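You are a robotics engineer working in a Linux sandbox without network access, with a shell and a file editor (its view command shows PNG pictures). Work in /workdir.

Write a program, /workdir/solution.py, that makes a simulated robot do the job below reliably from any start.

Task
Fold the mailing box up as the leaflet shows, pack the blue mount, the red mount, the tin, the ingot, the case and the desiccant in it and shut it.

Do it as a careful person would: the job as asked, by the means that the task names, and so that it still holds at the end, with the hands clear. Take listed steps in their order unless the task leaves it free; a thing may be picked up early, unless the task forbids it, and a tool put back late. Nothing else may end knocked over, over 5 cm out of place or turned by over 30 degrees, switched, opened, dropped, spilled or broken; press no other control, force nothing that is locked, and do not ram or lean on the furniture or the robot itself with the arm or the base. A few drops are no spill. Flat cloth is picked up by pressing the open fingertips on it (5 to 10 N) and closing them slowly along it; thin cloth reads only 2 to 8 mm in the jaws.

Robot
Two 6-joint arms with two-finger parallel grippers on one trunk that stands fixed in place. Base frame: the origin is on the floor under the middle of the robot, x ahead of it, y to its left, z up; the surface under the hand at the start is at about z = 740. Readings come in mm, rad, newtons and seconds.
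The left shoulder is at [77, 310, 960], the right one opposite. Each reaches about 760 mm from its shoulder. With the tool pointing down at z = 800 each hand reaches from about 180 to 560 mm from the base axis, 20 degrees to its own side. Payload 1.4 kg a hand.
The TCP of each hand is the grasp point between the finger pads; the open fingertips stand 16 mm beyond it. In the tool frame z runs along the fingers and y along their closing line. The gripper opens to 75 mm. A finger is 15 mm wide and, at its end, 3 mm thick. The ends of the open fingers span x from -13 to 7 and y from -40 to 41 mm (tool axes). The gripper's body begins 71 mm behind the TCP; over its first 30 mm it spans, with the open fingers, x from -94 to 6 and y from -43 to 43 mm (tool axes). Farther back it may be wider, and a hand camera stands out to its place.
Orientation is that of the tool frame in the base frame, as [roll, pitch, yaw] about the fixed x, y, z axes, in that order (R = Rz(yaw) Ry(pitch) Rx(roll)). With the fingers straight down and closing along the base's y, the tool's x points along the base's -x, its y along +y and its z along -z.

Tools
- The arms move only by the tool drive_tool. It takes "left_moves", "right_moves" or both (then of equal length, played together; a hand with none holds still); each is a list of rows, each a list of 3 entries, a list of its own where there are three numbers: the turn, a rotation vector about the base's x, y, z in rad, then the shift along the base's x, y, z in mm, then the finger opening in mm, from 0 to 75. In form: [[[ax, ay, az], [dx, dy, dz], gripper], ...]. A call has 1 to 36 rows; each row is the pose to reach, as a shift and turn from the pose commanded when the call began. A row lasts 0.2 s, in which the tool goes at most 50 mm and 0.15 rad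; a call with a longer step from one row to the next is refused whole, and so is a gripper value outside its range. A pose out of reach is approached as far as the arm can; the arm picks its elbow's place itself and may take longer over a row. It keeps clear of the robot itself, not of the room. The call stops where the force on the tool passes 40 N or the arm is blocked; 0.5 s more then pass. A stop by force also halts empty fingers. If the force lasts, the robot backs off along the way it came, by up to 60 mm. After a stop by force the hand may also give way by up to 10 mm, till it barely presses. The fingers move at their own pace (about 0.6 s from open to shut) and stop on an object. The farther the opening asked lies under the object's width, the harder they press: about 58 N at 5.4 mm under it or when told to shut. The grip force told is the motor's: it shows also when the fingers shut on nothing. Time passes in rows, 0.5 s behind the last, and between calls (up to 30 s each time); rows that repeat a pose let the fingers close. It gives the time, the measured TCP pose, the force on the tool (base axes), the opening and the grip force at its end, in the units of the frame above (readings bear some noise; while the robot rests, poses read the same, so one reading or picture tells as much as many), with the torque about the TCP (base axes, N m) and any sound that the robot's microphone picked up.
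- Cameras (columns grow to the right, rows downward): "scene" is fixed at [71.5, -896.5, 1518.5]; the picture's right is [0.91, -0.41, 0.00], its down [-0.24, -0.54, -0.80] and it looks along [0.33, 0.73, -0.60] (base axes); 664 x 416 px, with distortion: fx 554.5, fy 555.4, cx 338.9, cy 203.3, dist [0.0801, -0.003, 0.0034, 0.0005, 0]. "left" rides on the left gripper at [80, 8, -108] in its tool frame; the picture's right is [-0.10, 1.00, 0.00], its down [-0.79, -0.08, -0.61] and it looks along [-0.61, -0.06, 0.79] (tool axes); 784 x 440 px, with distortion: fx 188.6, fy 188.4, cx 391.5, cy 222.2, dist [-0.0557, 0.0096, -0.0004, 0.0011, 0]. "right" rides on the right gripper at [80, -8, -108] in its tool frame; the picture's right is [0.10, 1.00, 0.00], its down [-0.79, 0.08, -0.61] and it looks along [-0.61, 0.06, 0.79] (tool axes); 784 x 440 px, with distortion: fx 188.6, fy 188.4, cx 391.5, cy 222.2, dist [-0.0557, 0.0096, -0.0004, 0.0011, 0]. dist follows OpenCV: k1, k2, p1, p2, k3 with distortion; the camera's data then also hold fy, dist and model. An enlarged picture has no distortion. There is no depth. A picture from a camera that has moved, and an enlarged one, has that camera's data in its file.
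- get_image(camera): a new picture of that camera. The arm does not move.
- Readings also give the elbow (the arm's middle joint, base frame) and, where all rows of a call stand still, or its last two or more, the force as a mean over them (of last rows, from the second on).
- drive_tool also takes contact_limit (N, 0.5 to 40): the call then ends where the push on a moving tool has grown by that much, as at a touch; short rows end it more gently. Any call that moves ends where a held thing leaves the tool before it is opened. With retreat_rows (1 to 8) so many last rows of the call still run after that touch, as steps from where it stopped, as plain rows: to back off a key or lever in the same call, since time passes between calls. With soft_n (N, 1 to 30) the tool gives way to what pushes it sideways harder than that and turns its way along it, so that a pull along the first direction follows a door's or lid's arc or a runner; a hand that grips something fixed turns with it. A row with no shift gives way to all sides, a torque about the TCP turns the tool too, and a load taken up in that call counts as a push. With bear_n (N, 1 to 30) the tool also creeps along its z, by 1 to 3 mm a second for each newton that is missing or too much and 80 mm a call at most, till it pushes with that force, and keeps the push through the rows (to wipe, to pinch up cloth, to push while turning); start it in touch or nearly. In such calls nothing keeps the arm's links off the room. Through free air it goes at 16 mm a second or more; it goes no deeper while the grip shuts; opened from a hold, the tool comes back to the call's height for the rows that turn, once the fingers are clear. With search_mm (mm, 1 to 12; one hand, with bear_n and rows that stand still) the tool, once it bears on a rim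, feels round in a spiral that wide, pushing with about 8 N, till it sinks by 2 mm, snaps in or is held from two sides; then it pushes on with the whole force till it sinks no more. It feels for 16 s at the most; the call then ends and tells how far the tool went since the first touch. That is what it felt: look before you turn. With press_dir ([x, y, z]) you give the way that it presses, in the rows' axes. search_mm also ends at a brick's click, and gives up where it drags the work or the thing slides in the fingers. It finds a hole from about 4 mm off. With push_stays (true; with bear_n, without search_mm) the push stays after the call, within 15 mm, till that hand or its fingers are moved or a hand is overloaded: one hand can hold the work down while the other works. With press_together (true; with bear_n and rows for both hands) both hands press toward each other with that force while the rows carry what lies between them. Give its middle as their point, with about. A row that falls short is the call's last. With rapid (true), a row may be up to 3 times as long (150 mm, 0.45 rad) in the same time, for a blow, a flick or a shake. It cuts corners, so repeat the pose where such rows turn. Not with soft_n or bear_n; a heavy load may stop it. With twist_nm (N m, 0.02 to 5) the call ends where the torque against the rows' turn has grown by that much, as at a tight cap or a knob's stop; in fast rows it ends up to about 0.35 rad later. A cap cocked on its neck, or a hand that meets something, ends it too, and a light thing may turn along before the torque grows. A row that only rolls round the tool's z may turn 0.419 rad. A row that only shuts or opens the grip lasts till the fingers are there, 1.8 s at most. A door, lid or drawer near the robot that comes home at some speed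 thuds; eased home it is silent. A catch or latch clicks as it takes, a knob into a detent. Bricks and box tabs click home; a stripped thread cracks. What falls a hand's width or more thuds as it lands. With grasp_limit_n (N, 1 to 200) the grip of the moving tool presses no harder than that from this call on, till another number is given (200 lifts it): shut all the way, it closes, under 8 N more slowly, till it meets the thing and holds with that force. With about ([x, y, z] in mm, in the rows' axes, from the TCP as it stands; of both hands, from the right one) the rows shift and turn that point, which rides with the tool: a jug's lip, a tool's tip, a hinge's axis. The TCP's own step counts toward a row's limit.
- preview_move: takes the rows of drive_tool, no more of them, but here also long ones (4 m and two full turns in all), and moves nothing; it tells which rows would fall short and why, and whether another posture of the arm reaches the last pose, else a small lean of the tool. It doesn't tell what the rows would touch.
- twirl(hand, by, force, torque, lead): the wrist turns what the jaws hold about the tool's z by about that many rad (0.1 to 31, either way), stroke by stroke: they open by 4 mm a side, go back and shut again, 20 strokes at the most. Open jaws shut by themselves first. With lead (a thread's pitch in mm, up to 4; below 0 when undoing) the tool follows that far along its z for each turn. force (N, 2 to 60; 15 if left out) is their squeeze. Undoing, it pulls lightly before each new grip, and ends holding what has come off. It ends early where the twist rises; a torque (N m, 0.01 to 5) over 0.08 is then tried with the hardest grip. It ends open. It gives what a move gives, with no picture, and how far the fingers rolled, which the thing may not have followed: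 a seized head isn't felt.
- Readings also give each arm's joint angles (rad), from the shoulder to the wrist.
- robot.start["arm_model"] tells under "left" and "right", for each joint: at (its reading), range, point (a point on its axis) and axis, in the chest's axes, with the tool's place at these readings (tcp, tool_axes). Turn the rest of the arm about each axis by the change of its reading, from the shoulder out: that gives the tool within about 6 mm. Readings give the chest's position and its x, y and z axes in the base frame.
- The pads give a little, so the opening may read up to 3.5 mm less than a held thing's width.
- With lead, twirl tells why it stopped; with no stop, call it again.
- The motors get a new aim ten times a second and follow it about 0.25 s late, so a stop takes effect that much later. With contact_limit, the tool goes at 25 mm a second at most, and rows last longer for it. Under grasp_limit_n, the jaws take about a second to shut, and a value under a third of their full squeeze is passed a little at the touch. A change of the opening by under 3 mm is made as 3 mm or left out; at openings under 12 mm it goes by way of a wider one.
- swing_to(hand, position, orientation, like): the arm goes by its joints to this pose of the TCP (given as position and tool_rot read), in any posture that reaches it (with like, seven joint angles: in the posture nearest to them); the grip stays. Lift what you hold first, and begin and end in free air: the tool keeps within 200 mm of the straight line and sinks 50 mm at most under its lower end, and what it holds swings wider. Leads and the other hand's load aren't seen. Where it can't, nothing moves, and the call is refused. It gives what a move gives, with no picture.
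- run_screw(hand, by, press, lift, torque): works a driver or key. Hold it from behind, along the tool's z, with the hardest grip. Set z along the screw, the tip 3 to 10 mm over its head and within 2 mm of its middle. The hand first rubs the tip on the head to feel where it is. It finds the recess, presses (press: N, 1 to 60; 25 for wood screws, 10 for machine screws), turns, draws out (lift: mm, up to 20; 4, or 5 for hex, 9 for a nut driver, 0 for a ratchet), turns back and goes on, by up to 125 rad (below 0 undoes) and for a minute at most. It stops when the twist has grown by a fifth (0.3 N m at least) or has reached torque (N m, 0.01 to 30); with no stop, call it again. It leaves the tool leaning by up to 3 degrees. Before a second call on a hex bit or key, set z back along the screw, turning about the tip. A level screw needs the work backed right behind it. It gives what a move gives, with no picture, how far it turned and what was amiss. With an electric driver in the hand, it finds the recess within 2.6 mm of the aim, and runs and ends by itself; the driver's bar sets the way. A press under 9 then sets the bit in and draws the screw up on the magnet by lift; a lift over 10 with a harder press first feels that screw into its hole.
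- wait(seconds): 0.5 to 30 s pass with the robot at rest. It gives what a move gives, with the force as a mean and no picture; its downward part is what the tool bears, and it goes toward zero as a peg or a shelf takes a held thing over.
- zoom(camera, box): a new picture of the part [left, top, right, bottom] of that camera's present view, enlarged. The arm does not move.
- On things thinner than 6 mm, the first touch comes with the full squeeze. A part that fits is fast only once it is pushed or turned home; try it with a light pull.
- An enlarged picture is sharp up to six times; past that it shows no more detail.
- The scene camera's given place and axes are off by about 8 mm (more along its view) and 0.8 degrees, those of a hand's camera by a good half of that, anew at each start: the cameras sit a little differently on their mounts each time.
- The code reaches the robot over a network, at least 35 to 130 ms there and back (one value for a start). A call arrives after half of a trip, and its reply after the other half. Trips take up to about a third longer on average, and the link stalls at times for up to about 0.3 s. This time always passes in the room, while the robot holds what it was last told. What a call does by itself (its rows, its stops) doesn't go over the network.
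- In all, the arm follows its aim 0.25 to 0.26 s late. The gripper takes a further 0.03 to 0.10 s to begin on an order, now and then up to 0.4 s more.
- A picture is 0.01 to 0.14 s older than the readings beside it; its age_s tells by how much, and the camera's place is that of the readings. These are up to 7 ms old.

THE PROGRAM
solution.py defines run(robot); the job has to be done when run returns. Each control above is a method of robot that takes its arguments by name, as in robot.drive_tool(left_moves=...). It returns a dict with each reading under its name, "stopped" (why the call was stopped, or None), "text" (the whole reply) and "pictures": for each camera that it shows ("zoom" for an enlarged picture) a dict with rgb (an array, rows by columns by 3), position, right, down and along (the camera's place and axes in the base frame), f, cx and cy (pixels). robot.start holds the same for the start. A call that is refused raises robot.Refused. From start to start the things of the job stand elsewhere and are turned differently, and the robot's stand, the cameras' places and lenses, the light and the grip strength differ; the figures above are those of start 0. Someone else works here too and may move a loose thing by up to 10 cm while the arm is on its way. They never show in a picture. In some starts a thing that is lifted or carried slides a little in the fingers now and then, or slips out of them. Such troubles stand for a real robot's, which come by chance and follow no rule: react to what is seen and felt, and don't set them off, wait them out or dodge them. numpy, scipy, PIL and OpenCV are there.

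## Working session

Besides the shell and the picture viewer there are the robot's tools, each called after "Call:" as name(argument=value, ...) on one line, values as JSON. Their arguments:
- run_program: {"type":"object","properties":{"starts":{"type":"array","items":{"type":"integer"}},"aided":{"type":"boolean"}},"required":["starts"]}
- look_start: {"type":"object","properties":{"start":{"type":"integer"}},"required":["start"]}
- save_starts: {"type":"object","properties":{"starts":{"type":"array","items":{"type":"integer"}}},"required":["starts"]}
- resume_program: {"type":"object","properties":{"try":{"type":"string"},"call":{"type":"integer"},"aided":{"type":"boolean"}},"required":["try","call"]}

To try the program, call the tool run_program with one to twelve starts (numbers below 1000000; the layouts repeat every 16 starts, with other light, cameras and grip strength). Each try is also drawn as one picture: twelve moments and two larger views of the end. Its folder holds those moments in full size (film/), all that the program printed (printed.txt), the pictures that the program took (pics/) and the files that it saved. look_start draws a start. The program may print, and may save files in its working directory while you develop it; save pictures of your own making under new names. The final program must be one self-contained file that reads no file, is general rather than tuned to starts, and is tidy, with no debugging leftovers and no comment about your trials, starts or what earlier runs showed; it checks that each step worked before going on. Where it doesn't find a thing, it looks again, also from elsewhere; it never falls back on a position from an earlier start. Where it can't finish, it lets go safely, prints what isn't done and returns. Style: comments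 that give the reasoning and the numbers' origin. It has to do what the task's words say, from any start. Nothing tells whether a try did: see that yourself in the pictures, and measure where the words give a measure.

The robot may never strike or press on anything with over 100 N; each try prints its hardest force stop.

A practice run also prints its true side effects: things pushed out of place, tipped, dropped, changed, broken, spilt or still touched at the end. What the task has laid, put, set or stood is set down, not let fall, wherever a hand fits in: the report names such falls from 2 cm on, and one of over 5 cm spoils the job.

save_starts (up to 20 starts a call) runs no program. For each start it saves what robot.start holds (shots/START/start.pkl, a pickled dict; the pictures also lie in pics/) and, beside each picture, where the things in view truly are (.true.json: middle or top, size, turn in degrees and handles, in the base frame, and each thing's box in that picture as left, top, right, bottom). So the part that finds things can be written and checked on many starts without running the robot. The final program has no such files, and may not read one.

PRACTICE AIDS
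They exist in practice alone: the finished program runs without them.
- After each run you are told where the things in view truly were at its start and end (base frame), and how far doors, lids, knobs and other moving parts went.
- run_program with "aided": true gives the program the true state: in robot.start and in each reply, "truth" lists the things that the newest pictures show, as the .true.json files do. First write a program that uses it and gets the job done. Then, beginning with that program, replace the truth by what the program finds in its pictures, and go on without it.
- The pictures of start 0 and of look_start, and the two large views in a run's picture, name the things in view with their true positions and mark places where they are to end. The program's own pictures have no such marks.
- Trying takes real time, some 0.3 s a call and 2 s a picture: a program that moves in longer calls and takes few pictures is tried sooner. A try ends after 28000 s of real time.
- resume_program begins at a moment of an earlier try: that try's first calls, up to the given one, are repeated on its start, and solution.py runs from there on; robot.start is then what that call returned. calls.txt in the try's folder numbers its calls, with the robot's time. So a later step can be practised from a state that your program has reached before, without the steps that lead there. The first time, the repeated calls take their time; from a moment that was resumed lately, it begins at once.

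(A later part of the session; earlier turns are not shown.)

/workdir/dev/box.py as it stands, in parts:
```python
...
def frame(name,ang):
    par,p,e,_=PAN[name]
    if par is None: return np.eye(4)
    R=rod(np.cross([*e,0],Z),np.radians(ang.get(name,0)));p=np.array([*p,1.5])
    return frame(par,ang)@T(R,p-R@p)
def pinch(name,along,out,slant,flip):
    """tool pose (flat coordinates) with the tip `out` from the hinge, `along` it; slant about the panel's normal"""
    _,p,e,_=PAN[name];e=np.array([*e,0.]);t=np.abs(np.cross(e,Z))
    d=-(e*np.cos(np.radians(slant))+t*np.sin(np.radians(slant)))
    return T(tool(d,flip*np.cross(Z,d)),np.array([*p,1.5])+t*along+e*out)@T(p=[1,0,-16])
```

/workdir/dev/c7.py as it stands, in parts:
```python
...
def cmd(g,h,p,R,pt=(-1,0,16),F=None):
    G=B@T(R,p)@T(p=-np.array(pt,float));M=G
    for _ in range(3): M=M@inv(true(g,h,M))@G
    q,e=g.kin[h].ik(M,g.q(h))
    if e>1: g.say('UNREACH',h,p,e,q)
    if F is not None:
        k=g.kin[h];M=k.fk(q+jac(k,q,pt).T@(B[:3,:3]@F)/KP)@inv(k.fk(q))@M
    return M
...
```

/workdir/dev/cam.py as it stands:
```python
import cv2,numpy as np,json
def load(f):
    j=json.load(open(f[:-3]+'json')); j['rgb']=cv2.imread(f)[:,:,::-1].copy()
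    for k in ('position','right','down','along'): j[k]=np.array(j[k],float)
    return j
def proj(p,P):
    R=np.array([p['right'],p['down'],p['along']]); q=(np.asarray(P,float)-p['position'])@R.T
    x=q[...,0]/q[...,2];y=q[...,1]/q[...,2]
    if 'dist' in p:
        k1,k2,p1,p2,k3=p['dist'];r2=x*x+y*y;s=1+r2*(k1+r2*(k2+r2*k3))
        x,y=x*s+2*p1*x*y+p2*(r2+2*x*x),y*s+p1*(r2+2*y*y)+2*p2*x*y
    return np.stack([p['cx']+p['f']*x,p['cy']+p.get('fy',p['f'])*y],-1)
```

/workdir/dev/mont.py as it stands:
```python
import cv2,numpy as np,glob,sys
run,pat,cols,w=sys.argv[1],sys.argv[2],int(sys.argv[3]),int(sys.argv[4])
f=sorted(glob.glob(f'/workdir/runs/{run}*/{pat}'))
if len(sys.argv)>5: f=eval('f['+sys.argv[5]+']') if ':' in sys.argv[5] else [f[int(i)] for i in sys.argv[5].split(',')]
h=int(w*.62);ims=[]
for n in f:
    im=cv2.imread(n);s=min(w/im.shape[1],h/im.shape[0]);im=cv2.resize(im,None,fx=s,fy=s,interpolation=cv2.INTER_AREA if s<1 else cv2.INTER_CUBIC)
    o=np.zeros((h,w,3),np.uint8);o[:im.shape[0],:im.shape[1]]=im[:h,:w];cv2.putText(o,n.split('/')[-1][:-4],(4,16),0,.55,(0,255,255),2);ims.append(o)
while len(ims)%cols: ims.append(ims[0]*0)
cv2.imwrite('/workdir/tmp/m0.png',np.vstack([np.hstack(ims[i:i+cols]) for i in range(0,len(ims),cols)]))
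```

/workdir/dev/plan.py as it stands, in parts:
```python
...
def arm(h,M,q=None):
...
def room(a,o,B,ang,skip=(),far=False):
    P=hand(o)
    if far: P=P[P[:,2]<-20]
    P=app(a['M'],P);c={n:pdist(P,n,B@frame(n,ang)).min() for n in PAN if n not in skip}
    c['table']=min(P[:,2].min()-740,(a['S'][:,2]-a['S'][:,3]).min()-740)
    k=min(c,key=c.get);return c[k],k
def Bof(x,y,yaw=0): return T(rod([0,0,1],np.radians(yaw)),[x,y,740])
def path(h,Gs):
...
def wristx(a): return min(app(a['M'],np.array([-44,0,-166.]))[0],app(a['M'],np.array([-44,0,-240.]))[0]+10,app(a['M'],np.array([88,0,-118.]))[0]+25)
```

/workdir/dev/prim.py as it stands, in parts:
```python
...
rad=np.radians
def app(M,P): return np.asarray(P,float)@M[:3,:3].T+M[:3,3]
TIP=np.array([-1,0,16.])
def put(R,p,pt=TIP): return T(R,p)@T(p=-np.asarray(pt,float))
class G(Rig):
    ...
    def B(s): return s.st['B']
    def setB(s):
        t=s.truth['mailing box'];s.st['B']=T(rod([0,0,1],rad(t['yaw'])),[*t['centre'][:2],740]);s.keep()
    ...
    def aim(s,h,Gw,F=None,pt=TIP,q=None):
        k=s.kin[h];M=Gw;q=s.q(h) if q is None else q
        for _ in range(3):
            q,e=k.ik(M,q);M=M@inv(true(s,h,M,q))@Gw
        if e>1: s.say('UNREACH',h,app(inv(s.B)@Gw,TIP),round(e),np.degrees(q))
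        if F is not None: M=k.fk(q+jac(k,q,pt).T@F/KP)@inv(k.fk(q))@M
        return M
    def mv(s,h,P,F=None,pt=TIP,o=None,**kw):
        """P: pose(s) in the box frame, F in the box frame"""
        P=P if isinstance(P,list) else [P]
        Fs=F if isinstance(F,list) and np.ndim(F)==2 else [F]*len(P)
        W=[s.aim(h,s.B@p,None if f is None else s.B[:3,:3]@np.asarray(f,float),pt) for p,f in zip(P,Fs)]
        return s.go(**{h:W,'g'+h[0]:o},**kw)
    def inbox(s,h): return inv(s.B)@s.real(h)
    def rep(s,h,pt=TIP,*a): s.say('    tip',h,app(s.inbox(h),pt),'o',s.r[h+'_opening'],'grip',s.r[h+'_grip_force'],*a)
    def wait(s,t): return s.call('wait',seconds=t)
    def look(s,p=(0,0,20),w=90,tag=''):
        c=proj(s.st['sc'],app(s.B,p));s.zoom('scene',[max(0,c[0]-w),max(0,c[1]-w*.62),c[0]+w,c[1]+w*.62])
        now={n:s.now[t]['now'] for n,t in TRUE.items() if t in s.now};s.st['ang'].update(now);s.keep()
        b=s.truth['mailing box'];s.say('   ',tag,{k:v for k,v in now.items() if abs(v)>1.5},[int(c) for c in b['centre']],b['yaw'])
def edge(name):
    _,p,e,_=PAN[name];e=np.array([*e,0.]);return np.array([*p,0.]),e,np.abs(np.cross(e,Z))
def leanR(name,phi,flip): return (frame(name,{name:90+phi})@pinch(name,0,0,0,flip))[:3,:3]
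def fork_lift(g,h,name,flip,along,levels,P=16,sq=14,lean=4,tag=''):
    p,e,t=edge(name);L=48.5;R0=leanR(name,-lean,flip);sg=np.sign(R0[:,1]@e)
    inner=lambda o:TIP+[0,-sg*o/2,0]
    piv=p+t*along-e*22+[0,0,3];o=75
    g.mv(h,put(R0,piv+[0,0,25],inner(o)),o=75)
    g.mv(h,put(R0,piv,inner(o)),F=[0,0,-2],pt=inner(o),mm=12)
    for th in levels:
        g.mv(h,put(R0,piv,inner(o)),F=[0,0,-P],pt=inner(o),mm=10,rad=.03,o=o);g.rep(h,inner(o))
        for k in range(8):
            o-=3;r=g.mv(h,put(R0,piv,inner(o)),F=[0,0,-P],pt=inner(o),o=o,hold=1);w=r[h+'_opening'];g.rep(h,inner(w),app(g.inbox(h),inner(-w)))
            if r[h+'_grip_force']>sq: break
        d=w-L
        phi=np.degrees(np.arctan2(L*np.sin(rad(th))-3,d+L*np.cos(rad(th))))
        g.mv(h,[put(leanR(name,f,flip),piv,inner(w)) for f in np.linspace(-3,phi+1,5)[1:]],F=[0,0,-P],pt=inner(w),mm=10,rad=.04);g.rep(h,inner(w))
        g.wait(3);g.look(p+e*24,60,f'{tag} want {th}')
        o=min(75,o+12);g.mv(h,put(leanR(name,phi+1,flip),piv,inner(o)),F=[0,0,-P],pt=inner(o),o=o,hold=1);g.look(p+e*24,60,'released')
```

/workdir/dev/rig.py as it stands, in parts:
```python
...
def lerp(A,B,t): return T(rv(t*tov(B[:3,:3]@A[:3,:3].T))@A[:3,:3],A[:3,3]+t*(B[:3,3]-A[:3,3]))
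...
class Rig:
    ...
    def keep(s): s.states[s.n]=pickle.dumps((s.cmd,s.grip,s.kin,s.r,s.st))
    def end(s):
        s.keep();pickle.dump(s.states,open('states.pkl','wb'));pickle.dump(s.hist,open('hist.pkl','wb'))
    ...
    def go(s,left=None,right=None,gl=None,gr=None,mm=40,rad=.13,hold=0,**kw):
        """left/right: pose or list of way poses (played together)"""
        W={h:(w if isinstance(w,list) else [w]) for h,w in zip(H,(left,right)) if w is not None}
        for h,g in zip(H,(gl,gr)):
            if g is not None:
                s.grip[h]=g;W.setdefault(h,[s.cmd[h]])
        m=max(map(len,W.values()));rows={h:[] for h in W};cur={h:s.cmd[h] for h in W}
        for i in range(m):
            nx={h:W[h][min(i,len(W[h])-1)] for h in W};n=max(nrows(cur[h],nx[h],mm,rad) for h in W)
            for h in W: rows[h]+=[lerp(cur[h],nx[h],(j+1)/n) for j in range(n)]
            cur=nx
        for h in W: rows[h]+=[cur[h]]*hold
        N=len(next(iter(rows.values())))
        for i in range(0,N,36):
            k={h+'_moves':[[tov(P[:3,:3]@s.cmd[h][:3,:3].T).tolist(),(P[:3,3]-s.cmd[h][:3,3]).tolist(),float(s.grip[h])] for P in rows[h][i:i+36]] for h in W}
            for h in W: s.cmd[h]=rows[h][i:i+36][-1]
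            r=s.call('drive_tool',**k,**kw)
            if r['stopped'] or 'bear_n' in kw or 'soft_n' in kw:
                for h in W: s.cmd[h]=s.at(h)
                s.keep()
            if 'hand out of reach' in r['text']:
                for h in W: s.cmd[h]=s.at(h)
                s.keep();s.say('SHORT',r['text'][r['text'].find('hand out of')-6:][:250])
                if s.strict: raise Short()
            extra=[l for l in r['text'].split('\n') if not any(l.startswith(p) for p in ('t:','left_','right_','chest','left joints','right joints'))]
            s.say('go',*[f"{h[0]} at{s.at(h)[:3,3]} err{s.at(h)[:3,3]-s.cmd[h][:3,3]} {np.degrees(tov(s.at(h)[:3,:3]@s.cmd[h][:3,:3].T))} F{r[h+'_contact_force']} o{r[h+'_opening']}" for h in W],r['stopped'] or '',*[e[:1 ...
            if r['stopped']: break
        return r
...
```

```bash
cd /workdir && cat >> dev/prim.py <<'E'
def fork(g,h,name,flip,along,top,P=24,sq=10,lean=4,L=48.5,gap=5,th=0,hold=8):
    """one cycle; th: the angle the panel has now"""
    p,e,t=edge(name);R0=leanR(name,-lean,flip);sg=np.sign(R0[:,1]@e)
    inner=lambda o:TIP+[0,-sg*o/2,0]
    piv=p+t*along+e*(L*np.cos(rad(th))+gap-75)+[0,0,3];o=75
    g.mv(h,put(R0,piv+[0,0,25+L*np.sin(rad(th))],inner(o)),o=o)
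    g.mv(h,put(R0,piv,inner(o)),F=[0,0,-2],pt=inner(o),mm=12)
    g.mv(h,put(R0,piv,inner(o)),F=[0,0,-P],pt=inner(o),mm=10,rad=.03);g.rep(h,inner(o),app(g.inbox(h),inner(-o)))
    r=g.go(**{h:g.cmd[h],'g'+h[0]:0},hold=7,grasp_limit_n=sq);w=r[h+'_opening'];g.rep(h,inner(w),app(g.inbox(h),inner(-w)))
    piv=piv+e*(75-w)/2
    r=g.mv(h,[put(leanR(name,f,flip),piv,inner(w)) for f in np.linspace(-lean,top,5)[1:]],F=[0,0,-P],pt=inner(w),hold=hold,rad=.08);w=r[h+'_opening'];g.rep(h,inner(w),app(g.inbox(h),inner(-w)))
    g.look(p+e*24,60,f'{top}')
    g.mv(h,put(leanR(name,top,flip),piv,inner(w)),F=[0,0,-3],pt=inner(w),o=75,hold=2,grasp_limit_n=200)
    g.mv(h,put(leanR(name,top/2,flip),piv+[0,0,50],inner(w)));g.look(p+e*24,60,'released');g.setB()
E
cat > dev/exp.py <<'E'
from prim import *
def run(robot):
    g=G(robot,('026',16))
    try: main(g)
    except Short: pass
    finally: g.end()
def main(g):
    h='left';name='far side'
    for k in range(3): fork(g,h,name,-1,20,28,th=g.st['ang'][name])
E
```

```text
(no output)
```

Call:
resume_program(try="026_start7", call=16, aided=true)

```text
start 7: the program ran to its end; ended at 74 s after 27 calls; force stops 0; side effects: none; picture: runs/028_start7/film.png
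truly, at the start (base frame, mm): mailing box middle [468.0, 92.0, 741.0], turned -3.0 degrees; blue mount middle [373.0, -186.0, 749.0], turned -61.0 degrees; mailing box inside top [468.0, 94.0, 743.0], turned -3.0 degrees; red mount middle [502.0, -272.0, 749.0], turned -158.0 degrees; tin middle [481.0, -377.0, 750.0], turned 49.0 degrees; ingot middle [696.0, -197.0, 748.0], turned -62.0 degrees; case middle [607.0, -236.0, 749.0], turned 175.0 degrees; desiccant middle [401.0, -302.0, 751.0], turned 25.0 degrees; mailing box left front ear middle [342.0, -14.0, 741.0], turned to -0.0 degrees (shut 90.0, open 0.0); mailing box left side middle [348.0, 99.0, 741.0], turned to 0.0 degrees (shut 90.0, open 0.0); mailing box left back ear middle [354.0, 209.0, 741.0], turned to 0.0 degrees (shut 90.0, open 0.0); mailing box front wall middle [463.0, -18.0, 741.0], turned to -0.0 degrees (shut 90.0, open 0.0); mailing box wall top middle [461.0, -45.0, 741.0], turned to -0.0 degrees (shut 90.0, open 0.0); mailing box inner wall middle [460.0, -72.0, 741.0], turned to 0.0 degrees (shut 90.0, open 0.0); mailing box back wall middle [474.0, 203.0, 741.0], turned to -0.0 degrees (shut 90.0, open 0.0); mailing box left lid wing middle [369.0, 317.0, 741.0], turned to 0.0 degrees (shut 90.0, open 0.0)
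truly, at the end (base frame, mm): mailing box middle [370.0, 187.0, 741.0], turned -4.0 degrees; blue mount middle [373.0, -186.0, 749.0], turned -61.0 degrees; mailing box inside top [370.0, 188.0, 743.0], turned -4.0 degrees; red mount middle [502.0, -272.0, 749.0], turned -158.0 degrees; tin middle [481.0, -377.0, 750.0], turned 49.0 degrees; ingot middle [696.0, -197.0, 748.0], turned -62.0 degrees; case middle [607.0, -236.0, 749.0], turned 175.0 degrees; desiccant middle [401.0, -302.0, 751.0], turned 25.0 degrees; mailing box right side middle [488.0, 178.0, 751.0], turned to 23.8 degrees (shut 90.0, open 0.0); mailing box right back ear middle [496.0, 288.0, 751.0], turned to 0.3 degrees (shut 90.0, open 0.0); mailing box right front ear middle [480.0, 66.0, 751.0], turned to 0.0 degrees (shut 90.0, open 0.0); mailing box back wall middle [378.0, 297.0, 742.0], turned to 0.0 degrees (shut 90.0, open 0.0); mailing box front wall middle [362.0, 76.0, 742.0], turned to 0.2 degrees (shut 90.0, open 0.0); mailing box wall top middle [360.0, 49.0, 742.0], turned to 0.0 degrees (shut 90.0, open 0.0); mailing box right lid wing middle [497.0, 397.0, 742.0], turned to 0.0 degrees (shut 90.0, open 0.0); mailing box inner wall middle [358.0, 22.0, 742.0], turned to -0.0 degrees (shut 90.0, open 0.0)
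truly, parts that move: mailing box left front ear turns from 90 (shut) to 0 (open) degrees: -0 at the start, -0 to -0 on the way, -0 at the end; mailing box left side turns from 90 (shut) to 0 (open) degrees: 0 at the start, 0 to 0.1 on the way, 0.1 at the end; mailing box left back ear turns from 90 (shut) to 0 (open) degrees: 0 at the start, 0 to 0.1 on the way, 0.1 at the end; mailing box front wall turns from 90 (shut) to 0 (open) degrees: -0 at the start, -0 to 0.3 on the way, 0.2 at the end; mailing box wall top turns from 90 (shut) to 0 (open) degrees: -0 at the start, -0 to -0 on the way, 0 at the end; mailing box inner wall turns from 90 (shut) to 0 (open) degrees: 0 at the start, 0 to 0 on the way, -0 at the end; mailing box back wall turns from 90 (shut) to 0 (open) degrees: -0 at the start, -0 to 0.2 on the way, 0 at the end; mailing box left lid wing turns from 90 (shut) to 0 (open) degrees: 0 at the start, 0 to 0 on the way, 0 at the end
```

```bash
cd /workdir && grep -v '] go' runs/028_start7/log.txt
```

```text
[19]     tip left [77.7 18.9  3.2] o 74.0 grip 0.0 [152.6  20.1  -0.6]
[20]     tip left [89.3 18.7  1.6] o 58.5 grip 7.4 [147.7  19.5  -0.7]
[21]     tip left [87.2 20.2  2.8] o 13.6 grip 0.1 [99.5 20.3  8.5]
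[22]     28 {} [377, 186, 741] -3.0
[25]     released {} [368, 186, 741] -4.0
[28]     tip left [76.2 17.6  3.8] o 74.0 grip 0.1 [151.1  18.4  -0.5]
[29]     tip left [90.  17.7  2.2] o 56.6 grip 13.1 [146.5  18.3  -0.1]
[30]     tip left [81.9 19.   1.3] o 53.6 grip 8.4 [129.8  19.1  25.4]
[31]     28 {'far side': 36.4} [371, 186, 741] -4.0
[34]     released {'far side': 14.4} [370, 186, 741] -4.0
[37]     tip left [75.4 16.2  3.8] o 73.8 grip 0.1 [150.3  16.8  -0.2]
[38]     tip left [88.2 17.8  2.1] o 56.8 grip 11.0 [144.9  18.3  -0.2]
[39]     tip left [81.8 18.2  1.3] o 50.2 grip 7.5 [126.5  18.3  24.1]
[40]     28 {'far side': 51.4} [372, 186, 741] -4.0
[43]     released {'far side': 23.8} [370, 187, 741] -4.0
```

```bash
cd /workdir && python3 - <<'E'
import re
s=open('dev/rig.py').read()
s=s.replace("""        for h,g in zip(H,(gl,gr)):
            if g is not None:
                s.grip[h]=g;W.setdefault(h,[s.cmd[h]])
""","""        O={h:[s.grip[h]] for h in H};ops={h:[] for h in H};co=dict(s.grip)
        for h,g in zip(H,(gl,gr)):
            if g is not None:
                O[h]=list(g) if np.ndim(g) else [g];W.setdefault(h,[s.cmd[h]])
                if not np.ndim(g): co[h]=g
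""")
s=s.replace("""            cur=nx
        for h in W: rows[h]+=[cur[h]]*hold
""","""            for h in W:
                no=O[h][min(i,len(O[h])-1)];ops[h]+=[co[h]+(no-co[h])*(j+1)/n for j in range(n)];co[h]=no
            cur=nx
        for h in W: rows[h]+=[cur[h]]*hold;ops[h]+=[co[h]]*hold;s.grip[h]=co[h]
""")
s=s.replace("float(s.grip[h])] for P in rows[h][i:i+36]]","float(np.clip(o,0,75))] for P,o in zip(rows[h][i:i+36],ops[h][i:i+36])]")
open('dev/rig.py','w').write(s)
E
cat >> dev/prim.py <<'E'
def span(th,phi,d,L=48.5):
    th,phi=rad(th),rad(phi);c=np.array([np.cos(phi),np.sin(phi)]);a=np.array([np.cos(th),np.sin(th)]);n=np.array([a[1],-a[0]]);I=np.array([-d,1.5])
    return (L*a+1.5*n-I)@c if th-phi<=np.pi/2 else (1.5-I@n)/(c@n)
def squeeze(g,h,name,flip,along,d,way,P=20,L=48.5,wait=5):
    p,e,t=edge(name);R=lambda f:leanR(name,f,flip);sg=np.sign(R(0)[:,1]@e)
    inner=lambda o:TIP+[0,-sg*o/2,0]
    piv=p+t*along-e*d+[0,0,3];f0=way[0][1];R0=R(f0)
    g.mv(h,put(R0,piv-R0[:,2]*65,inner(75)),o=75)
    g.mv(h,put(R0,piv,inner(75)),F=[0,0,-2],pt=inner(75),mm=15)
    g.mv(h,put(R0,piv,inner(75)),F=[0,0,-P],pt=inner(75),mm=10,rad=.03);g.rep(h,inner(75),span(*way[0],d,L))
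    for a,b in zip(way,way[1:]):
        S=np.linspace(a,b,9);O=[min(75,span(th,f,d,L)-1) for th,f in S]
        W=[g.aim(h,g.B@put(R(f),piv,inner(o)),np.array([0,0,-P]),inner(o)) for (th,f),o in zip(S,O)]
        r=g.go(**{h:W+W[-1:],'g'+h[0]:[g.grip[h]]+O});w=r[h+'_opening'];g.rep(h,inner(w),app(g.inbox(h),inner(-w)),O[-1]);g.look(p,60,b)
    if wait: g.wait(wait)
    O=np.linspace(w,75,7);R1=R(b[1])
    W=[g.aim(h,g.B@put(R1,piv,inner(o)),np.array([0,0,-P]),inner(o)) for o in O]
    g.go(**{h:W[1:]+W[-1:],'g'+h[0]:list(O)})
    g.mv(h,put(R1,piv,inner(75)),F=[0,0,-1],pt=inner(75))
    g.mv(h,put(R1,piv-R1[:,2]*65,inner(75)));g.look(p,60,'released');g.setB()
E
cat > dev/exp.py <<'E'
from prim import *
def run(robot):
    g=G(robot,('028',43))
    try: main(g)
    except Short: pass
    finally: g.end()
def main(g):
    h='left';name='far side'
    squeeze(g,h,name,-1,20,24,[(22,-2),(50,15),(80,22),(122,28)])
    squeeze(g,h,name,-1,20,43,[(68,18),(115,25),(148,25)])
E
```

```text
(no output)
```

Call:
resume_program(try="028_start7", call=43, aided=true)

```text
start 7: the program ran to its end; ended at 117 s after 26 calls; force stops 1, the hardest at 40 N; side effects: none; picture: runs/029_start7/film.png
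truly, at the start (base frame, mm): mailing box middle [468.0, 92.0, 741.0], turned -3.0 degrees; blue mount middle [373.0, -186.0, 749.0], turned -61.0 degrees; mailing box inside top [468.0, 94.0, 743.0], turned -3.0 degrees; red mount middle [502.0, -272.0, 749.0], turned -158.0 degrees; tin middle [481.0, -377.0, 750.0], turned 49.0 degrees; ingot middle [696.0, -197.0, 748.0], turned -62.0 degrees; case middle [607.0, -236.0, 749.0], turned 175.0 degrees; desiccant middle [401.0, -302.0, 751.0], turned 25.0 degrees; mailing box left front ear middle [342.0, -14.0, 741.0], turned to -0.0 degrees (shut 90.0, open 0.0); mailing box left side middle [348.0, 99.0, 741.0], turned to 0.0 degrees (shut 90.0, open 0.0); mailing box left back ear middle [354.0, 209.0, 741.0], turned to 0.0 degrees (shut 90.0, open 0.0); mailing box front wall middle [463.0, -18.0, 741.0], turned to -0.0 degrees (shut 90.0, open 0.0); mailing box wall top middle [461.0, -45.0, 741.0], turned to -0.0 degrees (shut 90.0, open 0.0); mailing box inner wall middle [460.0, -72.0, 741.0], turned to 0.0 degrees (shut 90.0, open 0.0); mailing box back wall middle [474.0, 203.0, 741.0], turned to -0.0 degrees (shut 90.0, open 0.0); mailing box left lid wing middle [369.0, 317.0, 741.0], turned to 0.0 degrees (shut 90.0, open 0.0)
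truly, at the end (base frame, mm): mailing box middle [361.0, 188.0, 741.0], turned -5.0 degrees; blue mount middle [373.0, -186.0, 749.0], turned -61.0 degrees; mailing box inside top [361.0, 189.0, 743.0], turned -5.0 degrees; red mount middle [502.0, -272.0, 749.0], turned -158.0 degrees; tin middle [481.0, -377.0, 750.0], turned 49.0 degrees; ingot middle [696.0, -197.0, 748.0], turned -62.0 degrees; case middle [607.0, -236.0, 749.0], turned 175.0 degrees; desiccant middle [401.0, -302.0, 751.0], turned 25.0 degrees; mailing box right side middle [479.0, 177.0, 750.0], turned to 21.1 degrees (shut 90.0, open 0.0); mailing box back wall middle [370.0, 298.0, 742.0], turned to 0.0 degrees (shut 90.0, open 0.0); mailing box right back ear middle [489.0, 287.0, 750.0], turned to 0.3 degrees (shut 90.0, open 0.0); mailing box front wall middle [351.0, 77.0, 742.0], turned to 0.3 degrees (shut 90.0, open 0.0); mailing box right front ear middle [470.0, 65.0, 750.0], turned to -0.0 degrees (shut 90.0, open 0.0); mailing box left side middle [241.0, 198.0, 742.0], turned to 0.1 degrees (shut 90.0, open 0.0); mailing box wall top middle [349.0, 50.0, 742.0], turned to -0.0 degrees (shut 90.0, open 0.0); mailing box left back ear middle [250.0, 308.0, 742.0], turned to 0.1 degrees (shut 90.0, open 0.0)
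truly, parts that move: mailing box left front ear turns from 90 (shut) to 0 (open) degrees: -0 at the start, -0 to -0 on the way, -0 at the end; mailing box left side turns from 90 (shut) to 0 (open) degrees: 0 at the start, 0 to 0.1 on the way, 0.1 at the end; mailing box left back ear turns from 90 (shut) to 0 (open) degrees: 0 at the start, 0 to 0.1 on the way, 0.1 at the end; mailing box front wall turns from 90 (shut) to 0 (open) degrees: -0 at the start, -0 to 0.5 on the way, 0.3 at the end; mailing box wall top turns from 90 (shut) to 0 (open) degrees: -0 at the start, -0 to -0 on the way, -0 at the end; mailing box inner wall turns from 90 (shut) to 0 (open) degrees: 0 at the start, 0 to 0 on the way, -0 at the end; mailing box back wall turns from 90 (shut) to 0 (open) degrees: -0 at the start, -0 to 0.2 on the way, 0 at the end; mailing box left lid wing turns from 90 (shut) to 0 (open) degrees: 0 at the start, 0 to 0 on the way, 0 at the end
```

```bash
cd /workdir && grep -v '] go' runs/029_start7/log.txt; python3 dev/mont.py 029 'pics/*zoom.png' 4 400
```

```text
[46]     tip left [73.  19.2  2.5] o 75.0 grip 0.1 68.95478875379189
[47]     tip left [71.9 18.1  3.4] o 63.8 grip 5.4 [133.6  18.   19.5] 62.383230065826524
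[48]     (50, 15) {'far side': 43.3} [370, 186, 741] -4.0
[49]     tip left [77.9 17.5  2.4] o 47.9 grip 6.0 [121.9  17.7  21.4] 47.66365907902411
[50]     (80, 22) {'far side': 47.1} [364, 187, 741] -5.0
[51]     tip left [91.7 18.5 10. ] o 41.7 grip 2.5 [129.   18.8  28.5] 20.10969757372432
[52]     (122, 28) {'far side': 27.2} [359, 187, 742] -5.0
[57]     released {'far side': 21.1} [354, 188, 742] -5.0
[60]     tip left [31.5 17.6  3.1] o 74.6 grip 0.0 72.7561704436048
[61]     tip left [30.  19.2 -1.1] o 38.2 grip 0.0 [66.  19.1 11.5] 38.83730744996491
[62]     (115, 25) {'far side': 21.1} [359, 188, 741] -5.0
[63]     tip left [32.2 19.  -0.7] o 25.7 grip 0.1 [56.3 18.9  8.2] 26.441592798676613
[64]     (148, 25) {'far side': 21.1} [360, 187, 741] -5.0
[69]     released {'far side': 21.1} [361, 188, 741] -5.0
```

View /workdir/tmp/m0.png

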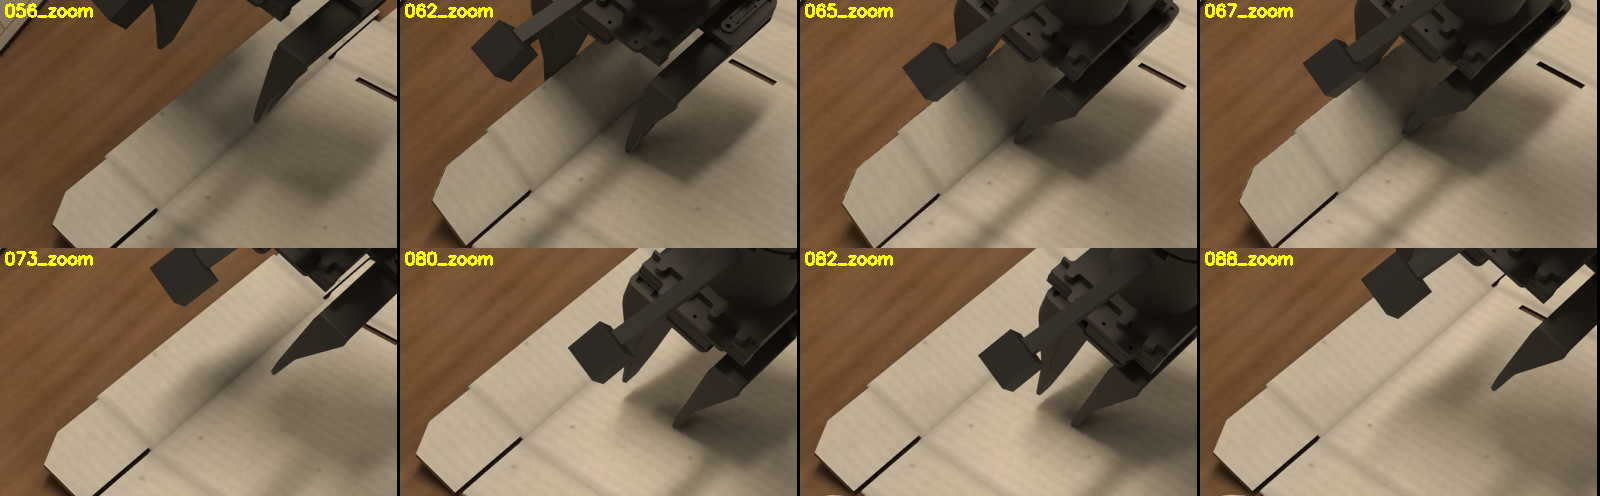

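```bash
cd /workdir && cat > tmp/s3.py <<'E'
import sys;sys.path.insert(0,'dev')
from plan import *
def maxlean(h,name,B,slant,flip,along=0,out=28,mg=8):
    q=None;best=None
    for th in range(90,156,5):
        G=B@frame(name,{name:th})@pinch(name,along,out,slant,flip)
        a=arm(h,G,q) if q is not None else (path(h,[G]) or [None])[0]
        if a is None or a['e']>1 or a['mg']<mg or wristx(a)<215: break
        if room(a,3,B,{name:th,'far side':90} if name!='far side' else {name:th},skip=(name,))[0]<1: break
        q=a['q'];best=th
    return best or 0
print(np.degrees(K['left'].lim).T)
for name in ('near side','far side'):
  for h in ('left','right'):
    for x,y,yaw in ((375,190,0),(375,120,0),(410,120,0),(375,60,0),(410,60,0),(375,120,20),(410,120,20),(410,60,20),(410,120,-20),(410,60,-20)):
        print(name,h,x,y,yaw,[[maxlean(h,name,Bof(x,y,yaw),s,f) for s in ((0,15,30) if h=='left' else (0,-15,-30))] for f in (1,-1)])
E
python3 tmp/s3.py
```

```text
[[-148.  -88.    2.  -88.    2. -118.]
 [ 173.  118.  175.   88.  178.  118.]]
near side left 375 190 0 [[130, 135, 135], [135, 140, 135]]
near side left 375 120 0 [[130, 135, 140], [0, 0, 135]]
near side left 410 120 0 [[120, 130, 135], [0, 0, 135]]
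near side left 375 60 0 [[125, 130, 140], [0, 0, 0]]
near side left 410 60 0 [[120, 125, 135], [0, 0, 0]]
near side left 375 120 20 [[135, 145, 150], [0, 0, 0]]
near side left 410 120 20 [[125, 140, 150], [0, 0, 0]]
near side left 410 60 20 [[125, 140, 150], [0, 0, 0]]
near side left 410 120 -20 [[120, 120, 125], [120, 125, 125]]
near side left 410 60 -20 [[115, 120, 120], [120, 120, 125]]
near side right 375 190 0 [[0, 0, 0], [0, 95, 120]]
near side right 375 120 0 [[0, 0, 0], [95, 115, 135]]
near side right 410 120 0 [[0, 0, 0], [90, 110, 125]]
near side right 375 60 0 [[0, 0, 0], [110, 125, 140]]
near side right 410 60 0 [[0, 0, 0], [105, 120, 130]]
near side right 375 120 20 [[0, 0, 0], [100, 110, 120]]
near side right 410 120 20 [[0, 0, 0], [95, 105, 115]]
near side right 410 60 20 [[0, 0, 125], [105, 110, 120]]
near side right 410 120 -20 [[0, 0, 0], [0, 115, 150]]
near side right 410 60 -20 [[0, 0, 0], [100, 130, 150]]
far side left 375 190 0 [[145, 145, 135], [150, 145, 145]]
far side left 375 120 0 [[100, 145, 135], [155, 150, 145]]
far side left 410 120 0 [[155, 150, 135], [155, 155, 150]]
far side left 375 60 0 [[0, 0, 135], [155, 155, 150]]
far side left 410 60 0 [[0, 95, 135], [155, 155, 150]]
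far side left 375 120 20 [[0, 0, 0], [155, 155, 145]]
far side left 410 120 20 [[0, 0, 0], [155, 155, 150]]
far side left 410 60 20 [[0, 0, 0], [155, 155, 150]]
far side left 410 120 -20 [[155, 150, 135], [155, 150, 150]]
far side left 410 60 -20 [[155, 150, 135], [155, 155, 150]]
far side right 375 190 0 [[0, 0, 0], [0, 0, 0]]
far side right 375 120 0 [[0, 0, 150], [0, 0, 0]]
far side right 410 120 0 [[0, 0, 0], [0, 0, 0]]
far side right 375 60 0 [[0, 155, 150], [0, 0, 0]]
far side right 410 60 0 [[0, 0, 150], [0, 0, 0]]
far side right 375 120 20 [[0, 0, 0], [0, 0, 0]]
far side right 410 120 20 [[0, 0, 0], [0, 0, 0]]
far side right 410 60 20 [[0, 0, 0], [0, 0, 0]]
far side right 410 120 -20 [[0, 0, 150], [0, 0, 0]]
far side right 410 60 -20 [[0, 155, 150], [0, 0, 0]]
```

```bash
cd /workdir && python3 - <<'E'
s=open('dev/prim.py').read()
s=s[:s.index('def fork_lift')]+'''def fork(g,h,name,flip,along,top,P=24,sq=10,lean=4,L=48.5,gap=5,th=0,hold=10):
    """one cycle; th: the angle the panel has now"""
    p,e,t=edge(name);R0=leanR(name,-lean,flip);sg=np.sign(R0[:,1]@e)
    inner=lambda o:TIP+[0,-sg*o/2,0]
    piv=p+t*along+e*(L*np.cos(rad(th))+gap-75)+[0,0,3];o=75
    g.mv(h,put(R0,piv+[0,0,25+L*np.sin(rad(th))],inner(o)),o=o)
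    g.mv(h,put(R0,piv,inner(o)),F=[0,0,-2],pt=inner(o),mm=12)
    g.mv(h,put(R0,piv,inner(o)),F=[0,0,-P],pt=inner(o),mm=10,rad=.03);g.rep(h,inner(o),app(g.inbox(h),inner(-o)))
    w=99
    for k in range(5):
        w0=w;r=g.go(**{h:g.cmd[h],'g'+h[0]:0},hold=8 if k==0 else 0,grasp_limit_n=sq);w=r[h+'_opening'];g.rep(h,inner(w),app(g.inbox(h),inner(-w)))
        if w0-w<1: break
    piv=piv+e*(75-w)/2
    r=g.mv(h,[put(leanR(name,f,flip),piv,inner(w)) for f in np.linspace(-lean,top,5)[1:]],F=[0,0,-P],pt=inner(w),hold=hold,rad=.08);w=r[h+'_opening'];g.rep(h,inner(w),app(g.inbox(h),inner(-w)))
    g.look(p+e*24,60,f'{top}')
    g.mv(h,put(leanR(name,top,flip),piv,inner(w)),F=[0,0,-3],pt=inner(w),o=75,hold=2,grasp_limit_n=200)
    g.mv(h,put(leanR(name,top/2,flip),piv+[0,0,50],inner(w)));g.look(p+e*24,60,'released');g.setB()
def vpinch(g,h,name,flip,along,th,L=48.5):
    p,e,t=edge(name);R=leanR(name,0,flip);c=L*np.cos(rad(th));o=c+16;at=lambda u,z:put(R,p+t*along+e*u+[0,0,z])
    g.mv(h,at(c/2,L*np.sin(rad(th))+20),o=o)
    g.mv(h,at(c/2,3),F=[0,0,-2],mm=12);g.rep(h)
    s0=L*np.sin(rad(th))-1.5
    ws=[c,c*.75,c*.5,c*.3];ths=[np.arctan2(s0,w) for w in ws]
    W=[at(L*np.cos(a)-w/2,L*np.sin(a)+1.5-s0-1) for a,w in zip(ths,ws)];zz=W[-1][2,3]
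    last=at(8,L*np.sin(ths[-1])+1.5-s0+2)
    g.mv(h,W+[last,last,last],o=[o]+ws+[0,0],hold=3);g.rep(h);g.look(p,60,'pinched')
def lean(g,h,name,flip,along,top,wait=6):
    p,e,t=edge(name);r=app(g.inbox(h),TIP)[2]-1.5
    at=lambda a,r=r:frame(name,{name:a})@pinch(name,along,r,0,flip)
    g.mv(h,[at(a) for a in np.linspace(90,top,5)],F=[0,0,-2],rad=.08);g.wait(wait);g.rep(h);g.look(p,60,'leaned')
    rest=(top-13)/1.5
    g.mv(h,[at(a) for a in np.linspace(top,rest,5)[1:]],F=[0,0,-1],rad=.1)
    g.mv(h,at(rest),o=25,hold=1);g.mv(h,at(rest,75));g.look(p,60,'released');g.setB()
'''
open('dev/prim.py','w').write(s)
E
cat > dev/exp.py <<'E'
from prim import *
def run(robot):
    g=G(robot,('028',43))
    try: main(g)
    except Short: pass
    finally: g.end()
def main(g):
    h='left';name='far side'
    vpinch(g,h,name,-1,20,24);lean(g,h,name,-1,20,142)
    name='near side'
    g.mv(h,put(leanR(name,0,1),[-100,20,100]))
    for k in range(2): fork(g,h,name,1,20,30,th=g.st['ang'].get(name,0))
    vpinch(g,h,name,1,20,g.st['ang'][name]);lean(g,h,name,1,20,132)
E
```

```text
(no output)
```

Call:
resume_program(try="028_start7", call=43, aided=true)

```text
start 7: the program ran to its end; ended at 106 s after 15 calls; force stops 0; side effects: rt box is still touched; picture: runs/030_start7/film.png
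truly, at the start (base frame, mm): mailing box middle [468.0, 92.0, 741.0], turned -3.0 degrees; blue mount middle [373.0, -186.0, 749.0], turned -61.0 degrees; mailing box inside top [468.0, 94.0, 743.0], turned -3.0 degrees; red mount middle [502.0, -272.0, 749.0], turned -158.0 degrees; tin middle [481.0, -377.0, 750.0], turned 49.0 degrees; ingot middle [696.0, -197.0, 748.0], turned -62.0 degrees; case middle [607.0, -236.0, 749.0], turned 175.0 degrees; desiccant middle [401.0, -302.0, 751.0], turned 25.0 degrees; mailing box left front ear middle [342.0, -14.0, 741.0], turned to -0.0 degrees (shut 90.0, open 0.0); mailing box left side middle [348.0, 99.0, 741.0], turned to 0.0 degrees (shut 90.0, open 0.0); mailing box left back ear middle [354.0, 209.0, 741.0], turned to 0.0 degrees (shut 90.0, open 0.0); mailing box front wall middle [463.0, -18.0, 741.0], turned to -0.0 degrees (shut 90.0, open 0.0); mailing box wall top middle [461.0, -45.0, 741.0], turned to -0.0 degrees (shut 90.0, open 0.0); mailing box inner wall middle [460.0, -72.0, 741.0], turned to 0.0 degrees (shut 90.0, open 0.0); mailing box back wall middle [474.0, 203.0, 741.0], turned to -0.0 degrees (shut 90.0, open 0.0); mailing box left lid wing middle [369.0, 317.0, 741.0], turned to 0.0 degrees (shut 90.0, open 0.0)
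truly, at the end (base frame, mm): mailing box middle [373.0, 184.0, 741.0], turned -3.0 degrees; blue mount middle [373.0, -186.0, 749.0], turned -61.0 degrees; mailing box inside top [373.0, 186.0, 743.0], turned -3.0 degrees; red mount middle [502.0, -272.0, 749.0], turned -158.0 degrees; tin middle [481.0, -377.0, 750.0], turned 49.0 degrees; ingot middle [696.0, -197.0, 748.0], turned -62.0 degrees; case middle [607.0, -236.0, 749.0], turned 175.0 degrees; desiccant middle [401.0, -302.0, 751.0], turned 25.0 degrees; mailing box left side middle [253.0, 192.0, 741.0], turned to 0.1 degrees (shut 90.0, open 0.0); mailing box left back ear middle [260.0, 302.0, 741.0], turned to 0.0 degrees (shut 90.0, open 0.0); mailing box left front ear middle [246.0, 80.0, 741.0], turned to -0.0 degrees (shut 90.0, open 0.0); mailing box back wall middle [380.0, 295.0, 741.0], turned to 0.1 degrees (shut 90.0, open 0.0); mailing box front wall middle [366.0, 74.0, 742.0], turned to 0.2 degrees (shut 90.0, open 0.0); mailing box wall top middle [365.0, 47.0, 742.0], turned to 0.2 degrees (shut 90.0, open 0.0); mailing box left lid wing middle [276.0, 410.0, 742.0], turned to 0.1 degrees (shut 90.0, open 0.0); mailing box right side middle [472.0, 178.0, 766.0], turned to 82.9 degrees (shut 90.0, open 0.0)
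truly, parts that move: mailing box left front ear turns from 90 (shut) to 0 (open) degrees: -0 at the start, -0 to -0 on the way, -0 at the end; mailing box left side turns from 90 (shut) to 0 (open) degrees: 0 at the start, 0 to 0.1 on the way, 0.1 at the end; mailing box left back ear turns from 90 (shut) to 0 (open) degrees: 0 at the start, 0 to 0 on the way, 0 at the end; mailing box front wall turns from 90 (shut) to 0 (open) degrees: -0 at the start, -0 to 0.4 on the way, 0.2 at the end; mailing box wall top turns from 90 (shut) to 0 (open) degrees: -0 at the start, -0 to 0.2 on the way, 0.2 at the end; mailing box inner wall turns from 90 (shut) to 0 (open) degrees: 0 at the start, 0 to 0.1 on the way, 0.1 at the end; mailing box back wall turns from 90 (shut) to 0 (open) degrees: -0 at the start, -0.3 to 0.1 on the way, 0.1 at the end; mailing box left lid wing turns from 90 (shut) to 0 (open) degrees: 0 at the start, 0 to 0.1 on the way, 0.1 at the end
```

```bash
cd /workdir && grep -v '] go' runs/030_start7/log.txt; python3 dev/mont.py 030 'pics/*zoom.png' 4 400 -12:
```

```text
[45]     tip left [116.9  18.9   4.4] o 60.2 grip 0.3
[46]     tip left [107.   19.   31.4] o 7.8 grip 12.8
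[47]     pinched {'far side': 71.2} [368, 187, 741] -4.0
[49]     tip left [74.4 20.9 22.4] o 2.2 grip 51.4
[50]     leaned {'far side': 141.4, 'far front ear': -11.2, 'far back ear': -11.5} [374, 188, 742] -3.0
[54]     released {'far side': 83.0} [373, 184, 742] -4.0
[58] SHORT 
left hand out of reach, approached as far as the arm can: row 6 (row 6: the arm would meet the robot's body; short by 7.0 mm and 0.017 rad)
right_position: [318.6, -345.8, 993.5]
right_tool_rot: [3.138, 0.009, 3.14]
right_contact_force: [-0.4, 0.7, 
```

View /workdir/tmp/m0.png

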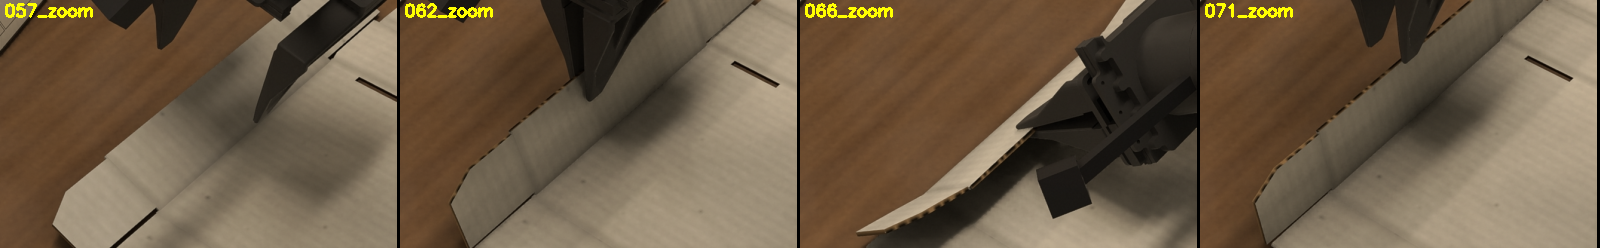

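```bash
cd /workdir && grep '^\[5[678]' runs/030_start7/log.txt | cut -c1-200; python3 - <<'E'
s=open('dev/prim.py').read()
s=s[:s.index('def lean(g')]+'''def Bof(x,y,yaw=0): return T(rod([0,0,1],rad(yaw)),[x,y,740])
def carry(g,h,P,B):
    """P: the pinch in the box frame"""
    B0=g.B;g.go(**{h:[g.aim(h,lerp(B0,B,t)@P) for t in (.25,.5,.75,1)]},mm=15,rad=.06);g.st['B']=B;g.keep()
def lean(g,h,name,flip,along,top,wait=6,before=None,after=None):
    p,e,t=edge(name);r=app(g.inbox(h),TIP)[2]-1.5
    at=lambda a,r=r:frame(name,{name:a})@pinch(name,along,r,0,flip)
    if before is not None: carry(g,h,at(90),before)
    g.mv(h,[at(a) for a in np.linspace(90,top,5)],F=[0,0,-2],rad=.08);g.wait(wait);g.rep(h);g.look(p,60,'leaned')
    rest=(top-13)/1.5
    g.mv(h,[at(a) for a in np.linspace(top,rest,5)[1:]],F=[0,0,-1],rad=.1)
    if after is not None: carry(g,h,at(rest),after)
    g.mv(h,at(rest),o=25,hold=1);g.mv(h,at(rest,75));g.look(p,60,'released');g.setB()
'''
open('dev/prim.py','w').write(s)
E
cat > dev/exp.py <<'E'
from prim import *
def run(robot):
    g=G(robot,('030',47))
    try: main(g)
    except Short: pass
    finally: g.end()
def main(g):
    h='left';name='far side'
    g.go(gl=0,hold=2);g.rep(h)
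    lean(g,h,name,-1,20,142,after=Bof(410,180))
    name='near side'
    g.mv(h,put(leanR(name,0,1),[-100,20,100]))
    for k in range(2): fork(g,h,name,1,20,30,th=g.st['ang'].get(name,0))
    vpinch(g,h,name,1,20,g.st['ang'][name]);lean(g,h,name,1,20,135,before=Bof(385,160,15),after=Bof(375,170))
E
```

```text
[56] go l at[264.7 212.3 783.1] err[ 1.5 -1.6  3.1] [-0.6 -0.2 -0.2] F[1.2, 0.0, 1.1] o75.0 
[57] go l at[259.3 213.4 756.1] err[ 0.4 -0.6  3.5] [-0.1 -0.2 -0.1] F[0.6, 0.2, 4.2] o75.0 
[58] SHORT 
```

Call:
resume_program(try="030_start7", call=47, aided=true)

```text
start 7: the program ran to its end; ended at 168 s after 43 calls; force stops 0; side effects: none; picture: runs/031_start7/film.png
truly, at the start (base frame, mm): mailing box middle [468.0, 92.0, 741.0], turned -3.0 degrees; blue mount middle [373.0, -186.0, 749.0], turned -61.0 degrees; mailing box inside top [468.0, 94.0, 743.0], turned -3.0 degrees; red mount middle [502.0, -272.0, 749.0], turned -158.0 degrees; tin middle [481.0, -377.0, 750.0], turned 49.0 degrees; ingot middle [696.0, -197.0, 748.0], turned -62.0 degrees; case middle [607.0, -236.0, 749.0], turned 175.0 degrees; desiccant middle [401.0, -302.0, 751.0], turned 25.0 degrees; mailing box left front ear middle [342.0, -14.0, 741.0], turned to -0.0 degrees (shut 90.0, open 0.0); mailing box left side middle [348.0, 99.0, 741.0], turned to 0.0 degrees (shut 90.0, open 0.0); mailing box left back ear middle [354.0, 209.0, 741.0], turned to 0.0 degrees (shut 90.0, open 0.0); mailing box front wall middle [463.0, -18.0, 741.0], turned to -0.0 degrees (shut 90.0, open 0.0); mailing box wall top middle [461.0, -45.0, 741.0], turned to -0.0 degrees (shut 90.0, open 0.0); mailing box inner wall middle [460.0, -72.0, 741.0],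 turned to 0.0 degrees (shut 90.0, open 0.0); mailing box back wall middle [474.0, 203.0, 741.0], turned to -0.0 degrees (shut 90.0, open 0.0); mailing box left lid wing middle [369.0, 317.0, 741.0], turned to 0.0 degrees (shut 90.0, open 0.0)
truly, at the end (base frame, mm): mailing box middle [377.0, 172.0, 741.0], turned 1.0 degrees; blue mount middle [373.0, -186.0, 749.0], turned -61.0 degrees; mailing box inside top [377.0, 174.0, 743.0], turned 1.0 degrees; red mount middle [502.0, -272.0, 749.0], turned -158.0 degrees; tin middle [481.0, -377.0, 750.0], turned 49.0 degrees; ingot middle [696.0, -197.0, 748.0], turned -62.0 degrees; case middle [607.0, -236.0, 749.0], turned 175.0 degrees; desiccant middle [401.0, -302.0, 751.0], turned 25.0 degrees; mailing box left side middle [275.0, 171.0, 765.0], turned to 77.7 degrees (shut 90.0, open 0.0); mailing box left back ear middle [274.0, 282.0, 765.0], turned to 0.1 degrees (shut 90.0, open 0.0); mailing box left front ear middle [276.0, 59.0, 765.0], turned to -0.1 degrees (shut 90.0, open 0.0); mailing box back wall middle [376.0, 283.0, 742.0], turned to 0.0 degrees (shut 90.0, open 0.0); mailing box front wall middle [378.0, 62.0, 742.0], turned to 0.2 degrees (shut 90.0, open 0.0); mailing box wall top middle [378.0, 34.0, 742.0], turned to -0.0 degrees (shut 90.0, open 0.0); mailing box left lid wing middle [264.0, 391.0, 742.0], turned to 0.1 degrees (shut 90.0, open 0.0); mailing box right side middle [477.0, 174.0, 765.0], turned to 82.0 degrees (shut 90.0, open 0.0)
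truly, parts that move: mailing box left front ear turns from 90 (shut) to 0 (open) degrees: -0 at the start, -0.1 to 0.2 on the way, -0.1 at the end; mailing box left side turns from 90 (shut) to 0 (open) degrees: 0 at the start, 0 to 132.9 on the way, 77.7 at the end; mailing box left back ear turns from 90 (shut) to 0 (open) degrees: 0 at the start, 0 to 0.1 on the way, 0.1 at the end; mailing box front wall turns from 90 (shut) to 0 (open) degrees: -0 at the start, -0 to 0.4 on the way, 0.2 at the end; mailing box wall top turns from 90 (shut) to 0 (open) degrees: -0 at the start, -0 to -0 on the way, -0 at the end; mailing box inner wall turns from 90 (shut) to 0 (open) degrees: 0 at the start, 0 to 0 on the way, 0 at the end; mailing box back wall turns from 90 (shut) to 0 (open) degrees: -0 at the start, -0 to 0.4 on the way, 0 at the end; mailing box left lid wing turns from 90 (shut) to 0 (open) degrees: 0 at the start, 0 to 0.1 on the way, 0.1 at the end
```

```bash
cd /workdir && grep -v '] go' runs/031_start7/log.txt; python3 dev/mont.py 031 'pics/*zoom.png' 4 400 -8:
```

```text
[48]     tip left [106.9  19.   31.6] o 7.8 grip 12.9
[50]     tip left [74.4 20.4 23.4] o 2.2 grip 51.5
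[51]     leaned {'far side': 141.2, 'far front ear': -10.6, 'far back ear': -10.9} [374, 188, 742] -4.0
[56]     released {'far side': 82.8} [406, 180, 742] 0.0
[60]     tip left [-81.7  20.1   1.9] o 75.0 grip 0.0 [-156.6   20.3   -1.5]
[61]     tip left [-81.7  20.8   2.2] o 66.1 grip 10.6 [-147.7   21.1   -1.7]
[62]     tip left [-81.7  20.8   2.2] o 66.1 grip 11.2 [-147.7   21.1   -1.7]
[63]     tip left [-79.6  16.1   2.9] o 19.0 grip 0.0 [-96.8  16.7  11. ]
[64]     30 {'near side': 5.2, 'far side': 82.7} [403, 178, 741] -1.0
[67]     released {'near side': 5.2, 'far side': 82.6} [406, 180, 741] 0.0
[70]     tip left [-81.1  20.4   2.3] o 74.6 grip 0.0 [-156.    20.5   -1.1]
[71]     tip left [-83.   21.5   1.9] o 65.6 grip 13.0 [-148.4   21.7   -1.9]
[72]     tip left [-83.   21.5   1.9] o 65.6 grip 13.1 [-148.4   21.7   -1.9]
[73]     tip left [-76.6  19.    2.5] o 59.3 grip 7.1 [-128.8   19.2   30.6]
[74]     30 {'near side': 49.6, 'far side': 82.5} [406, 180, 741] 0.0
[77]     released {'near side': 23.0, 'far side': 82.5} [407, 180, 741] 0.0
[79]     tip left [-119.2   18.1    4.2] o 60.9 grip 0.1
[80]     tip left [-89.7  18.4  33.3] o 2.6 grip 24.0
[81]     pinched {'near side': 85.9, 'far side': 82.0} [418, 180, 742] 0.0
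[84]     tip left [-68.1  19.4  24.7] o 2.6 grip 24.0
[85]     leaned {'near side': 132.9, 'far side': 82.0} [391, 162, 741] 15.0
[90]     released {'near side': 77.7, 'far side': 82.0} [377, 172, 741] 1.0
```

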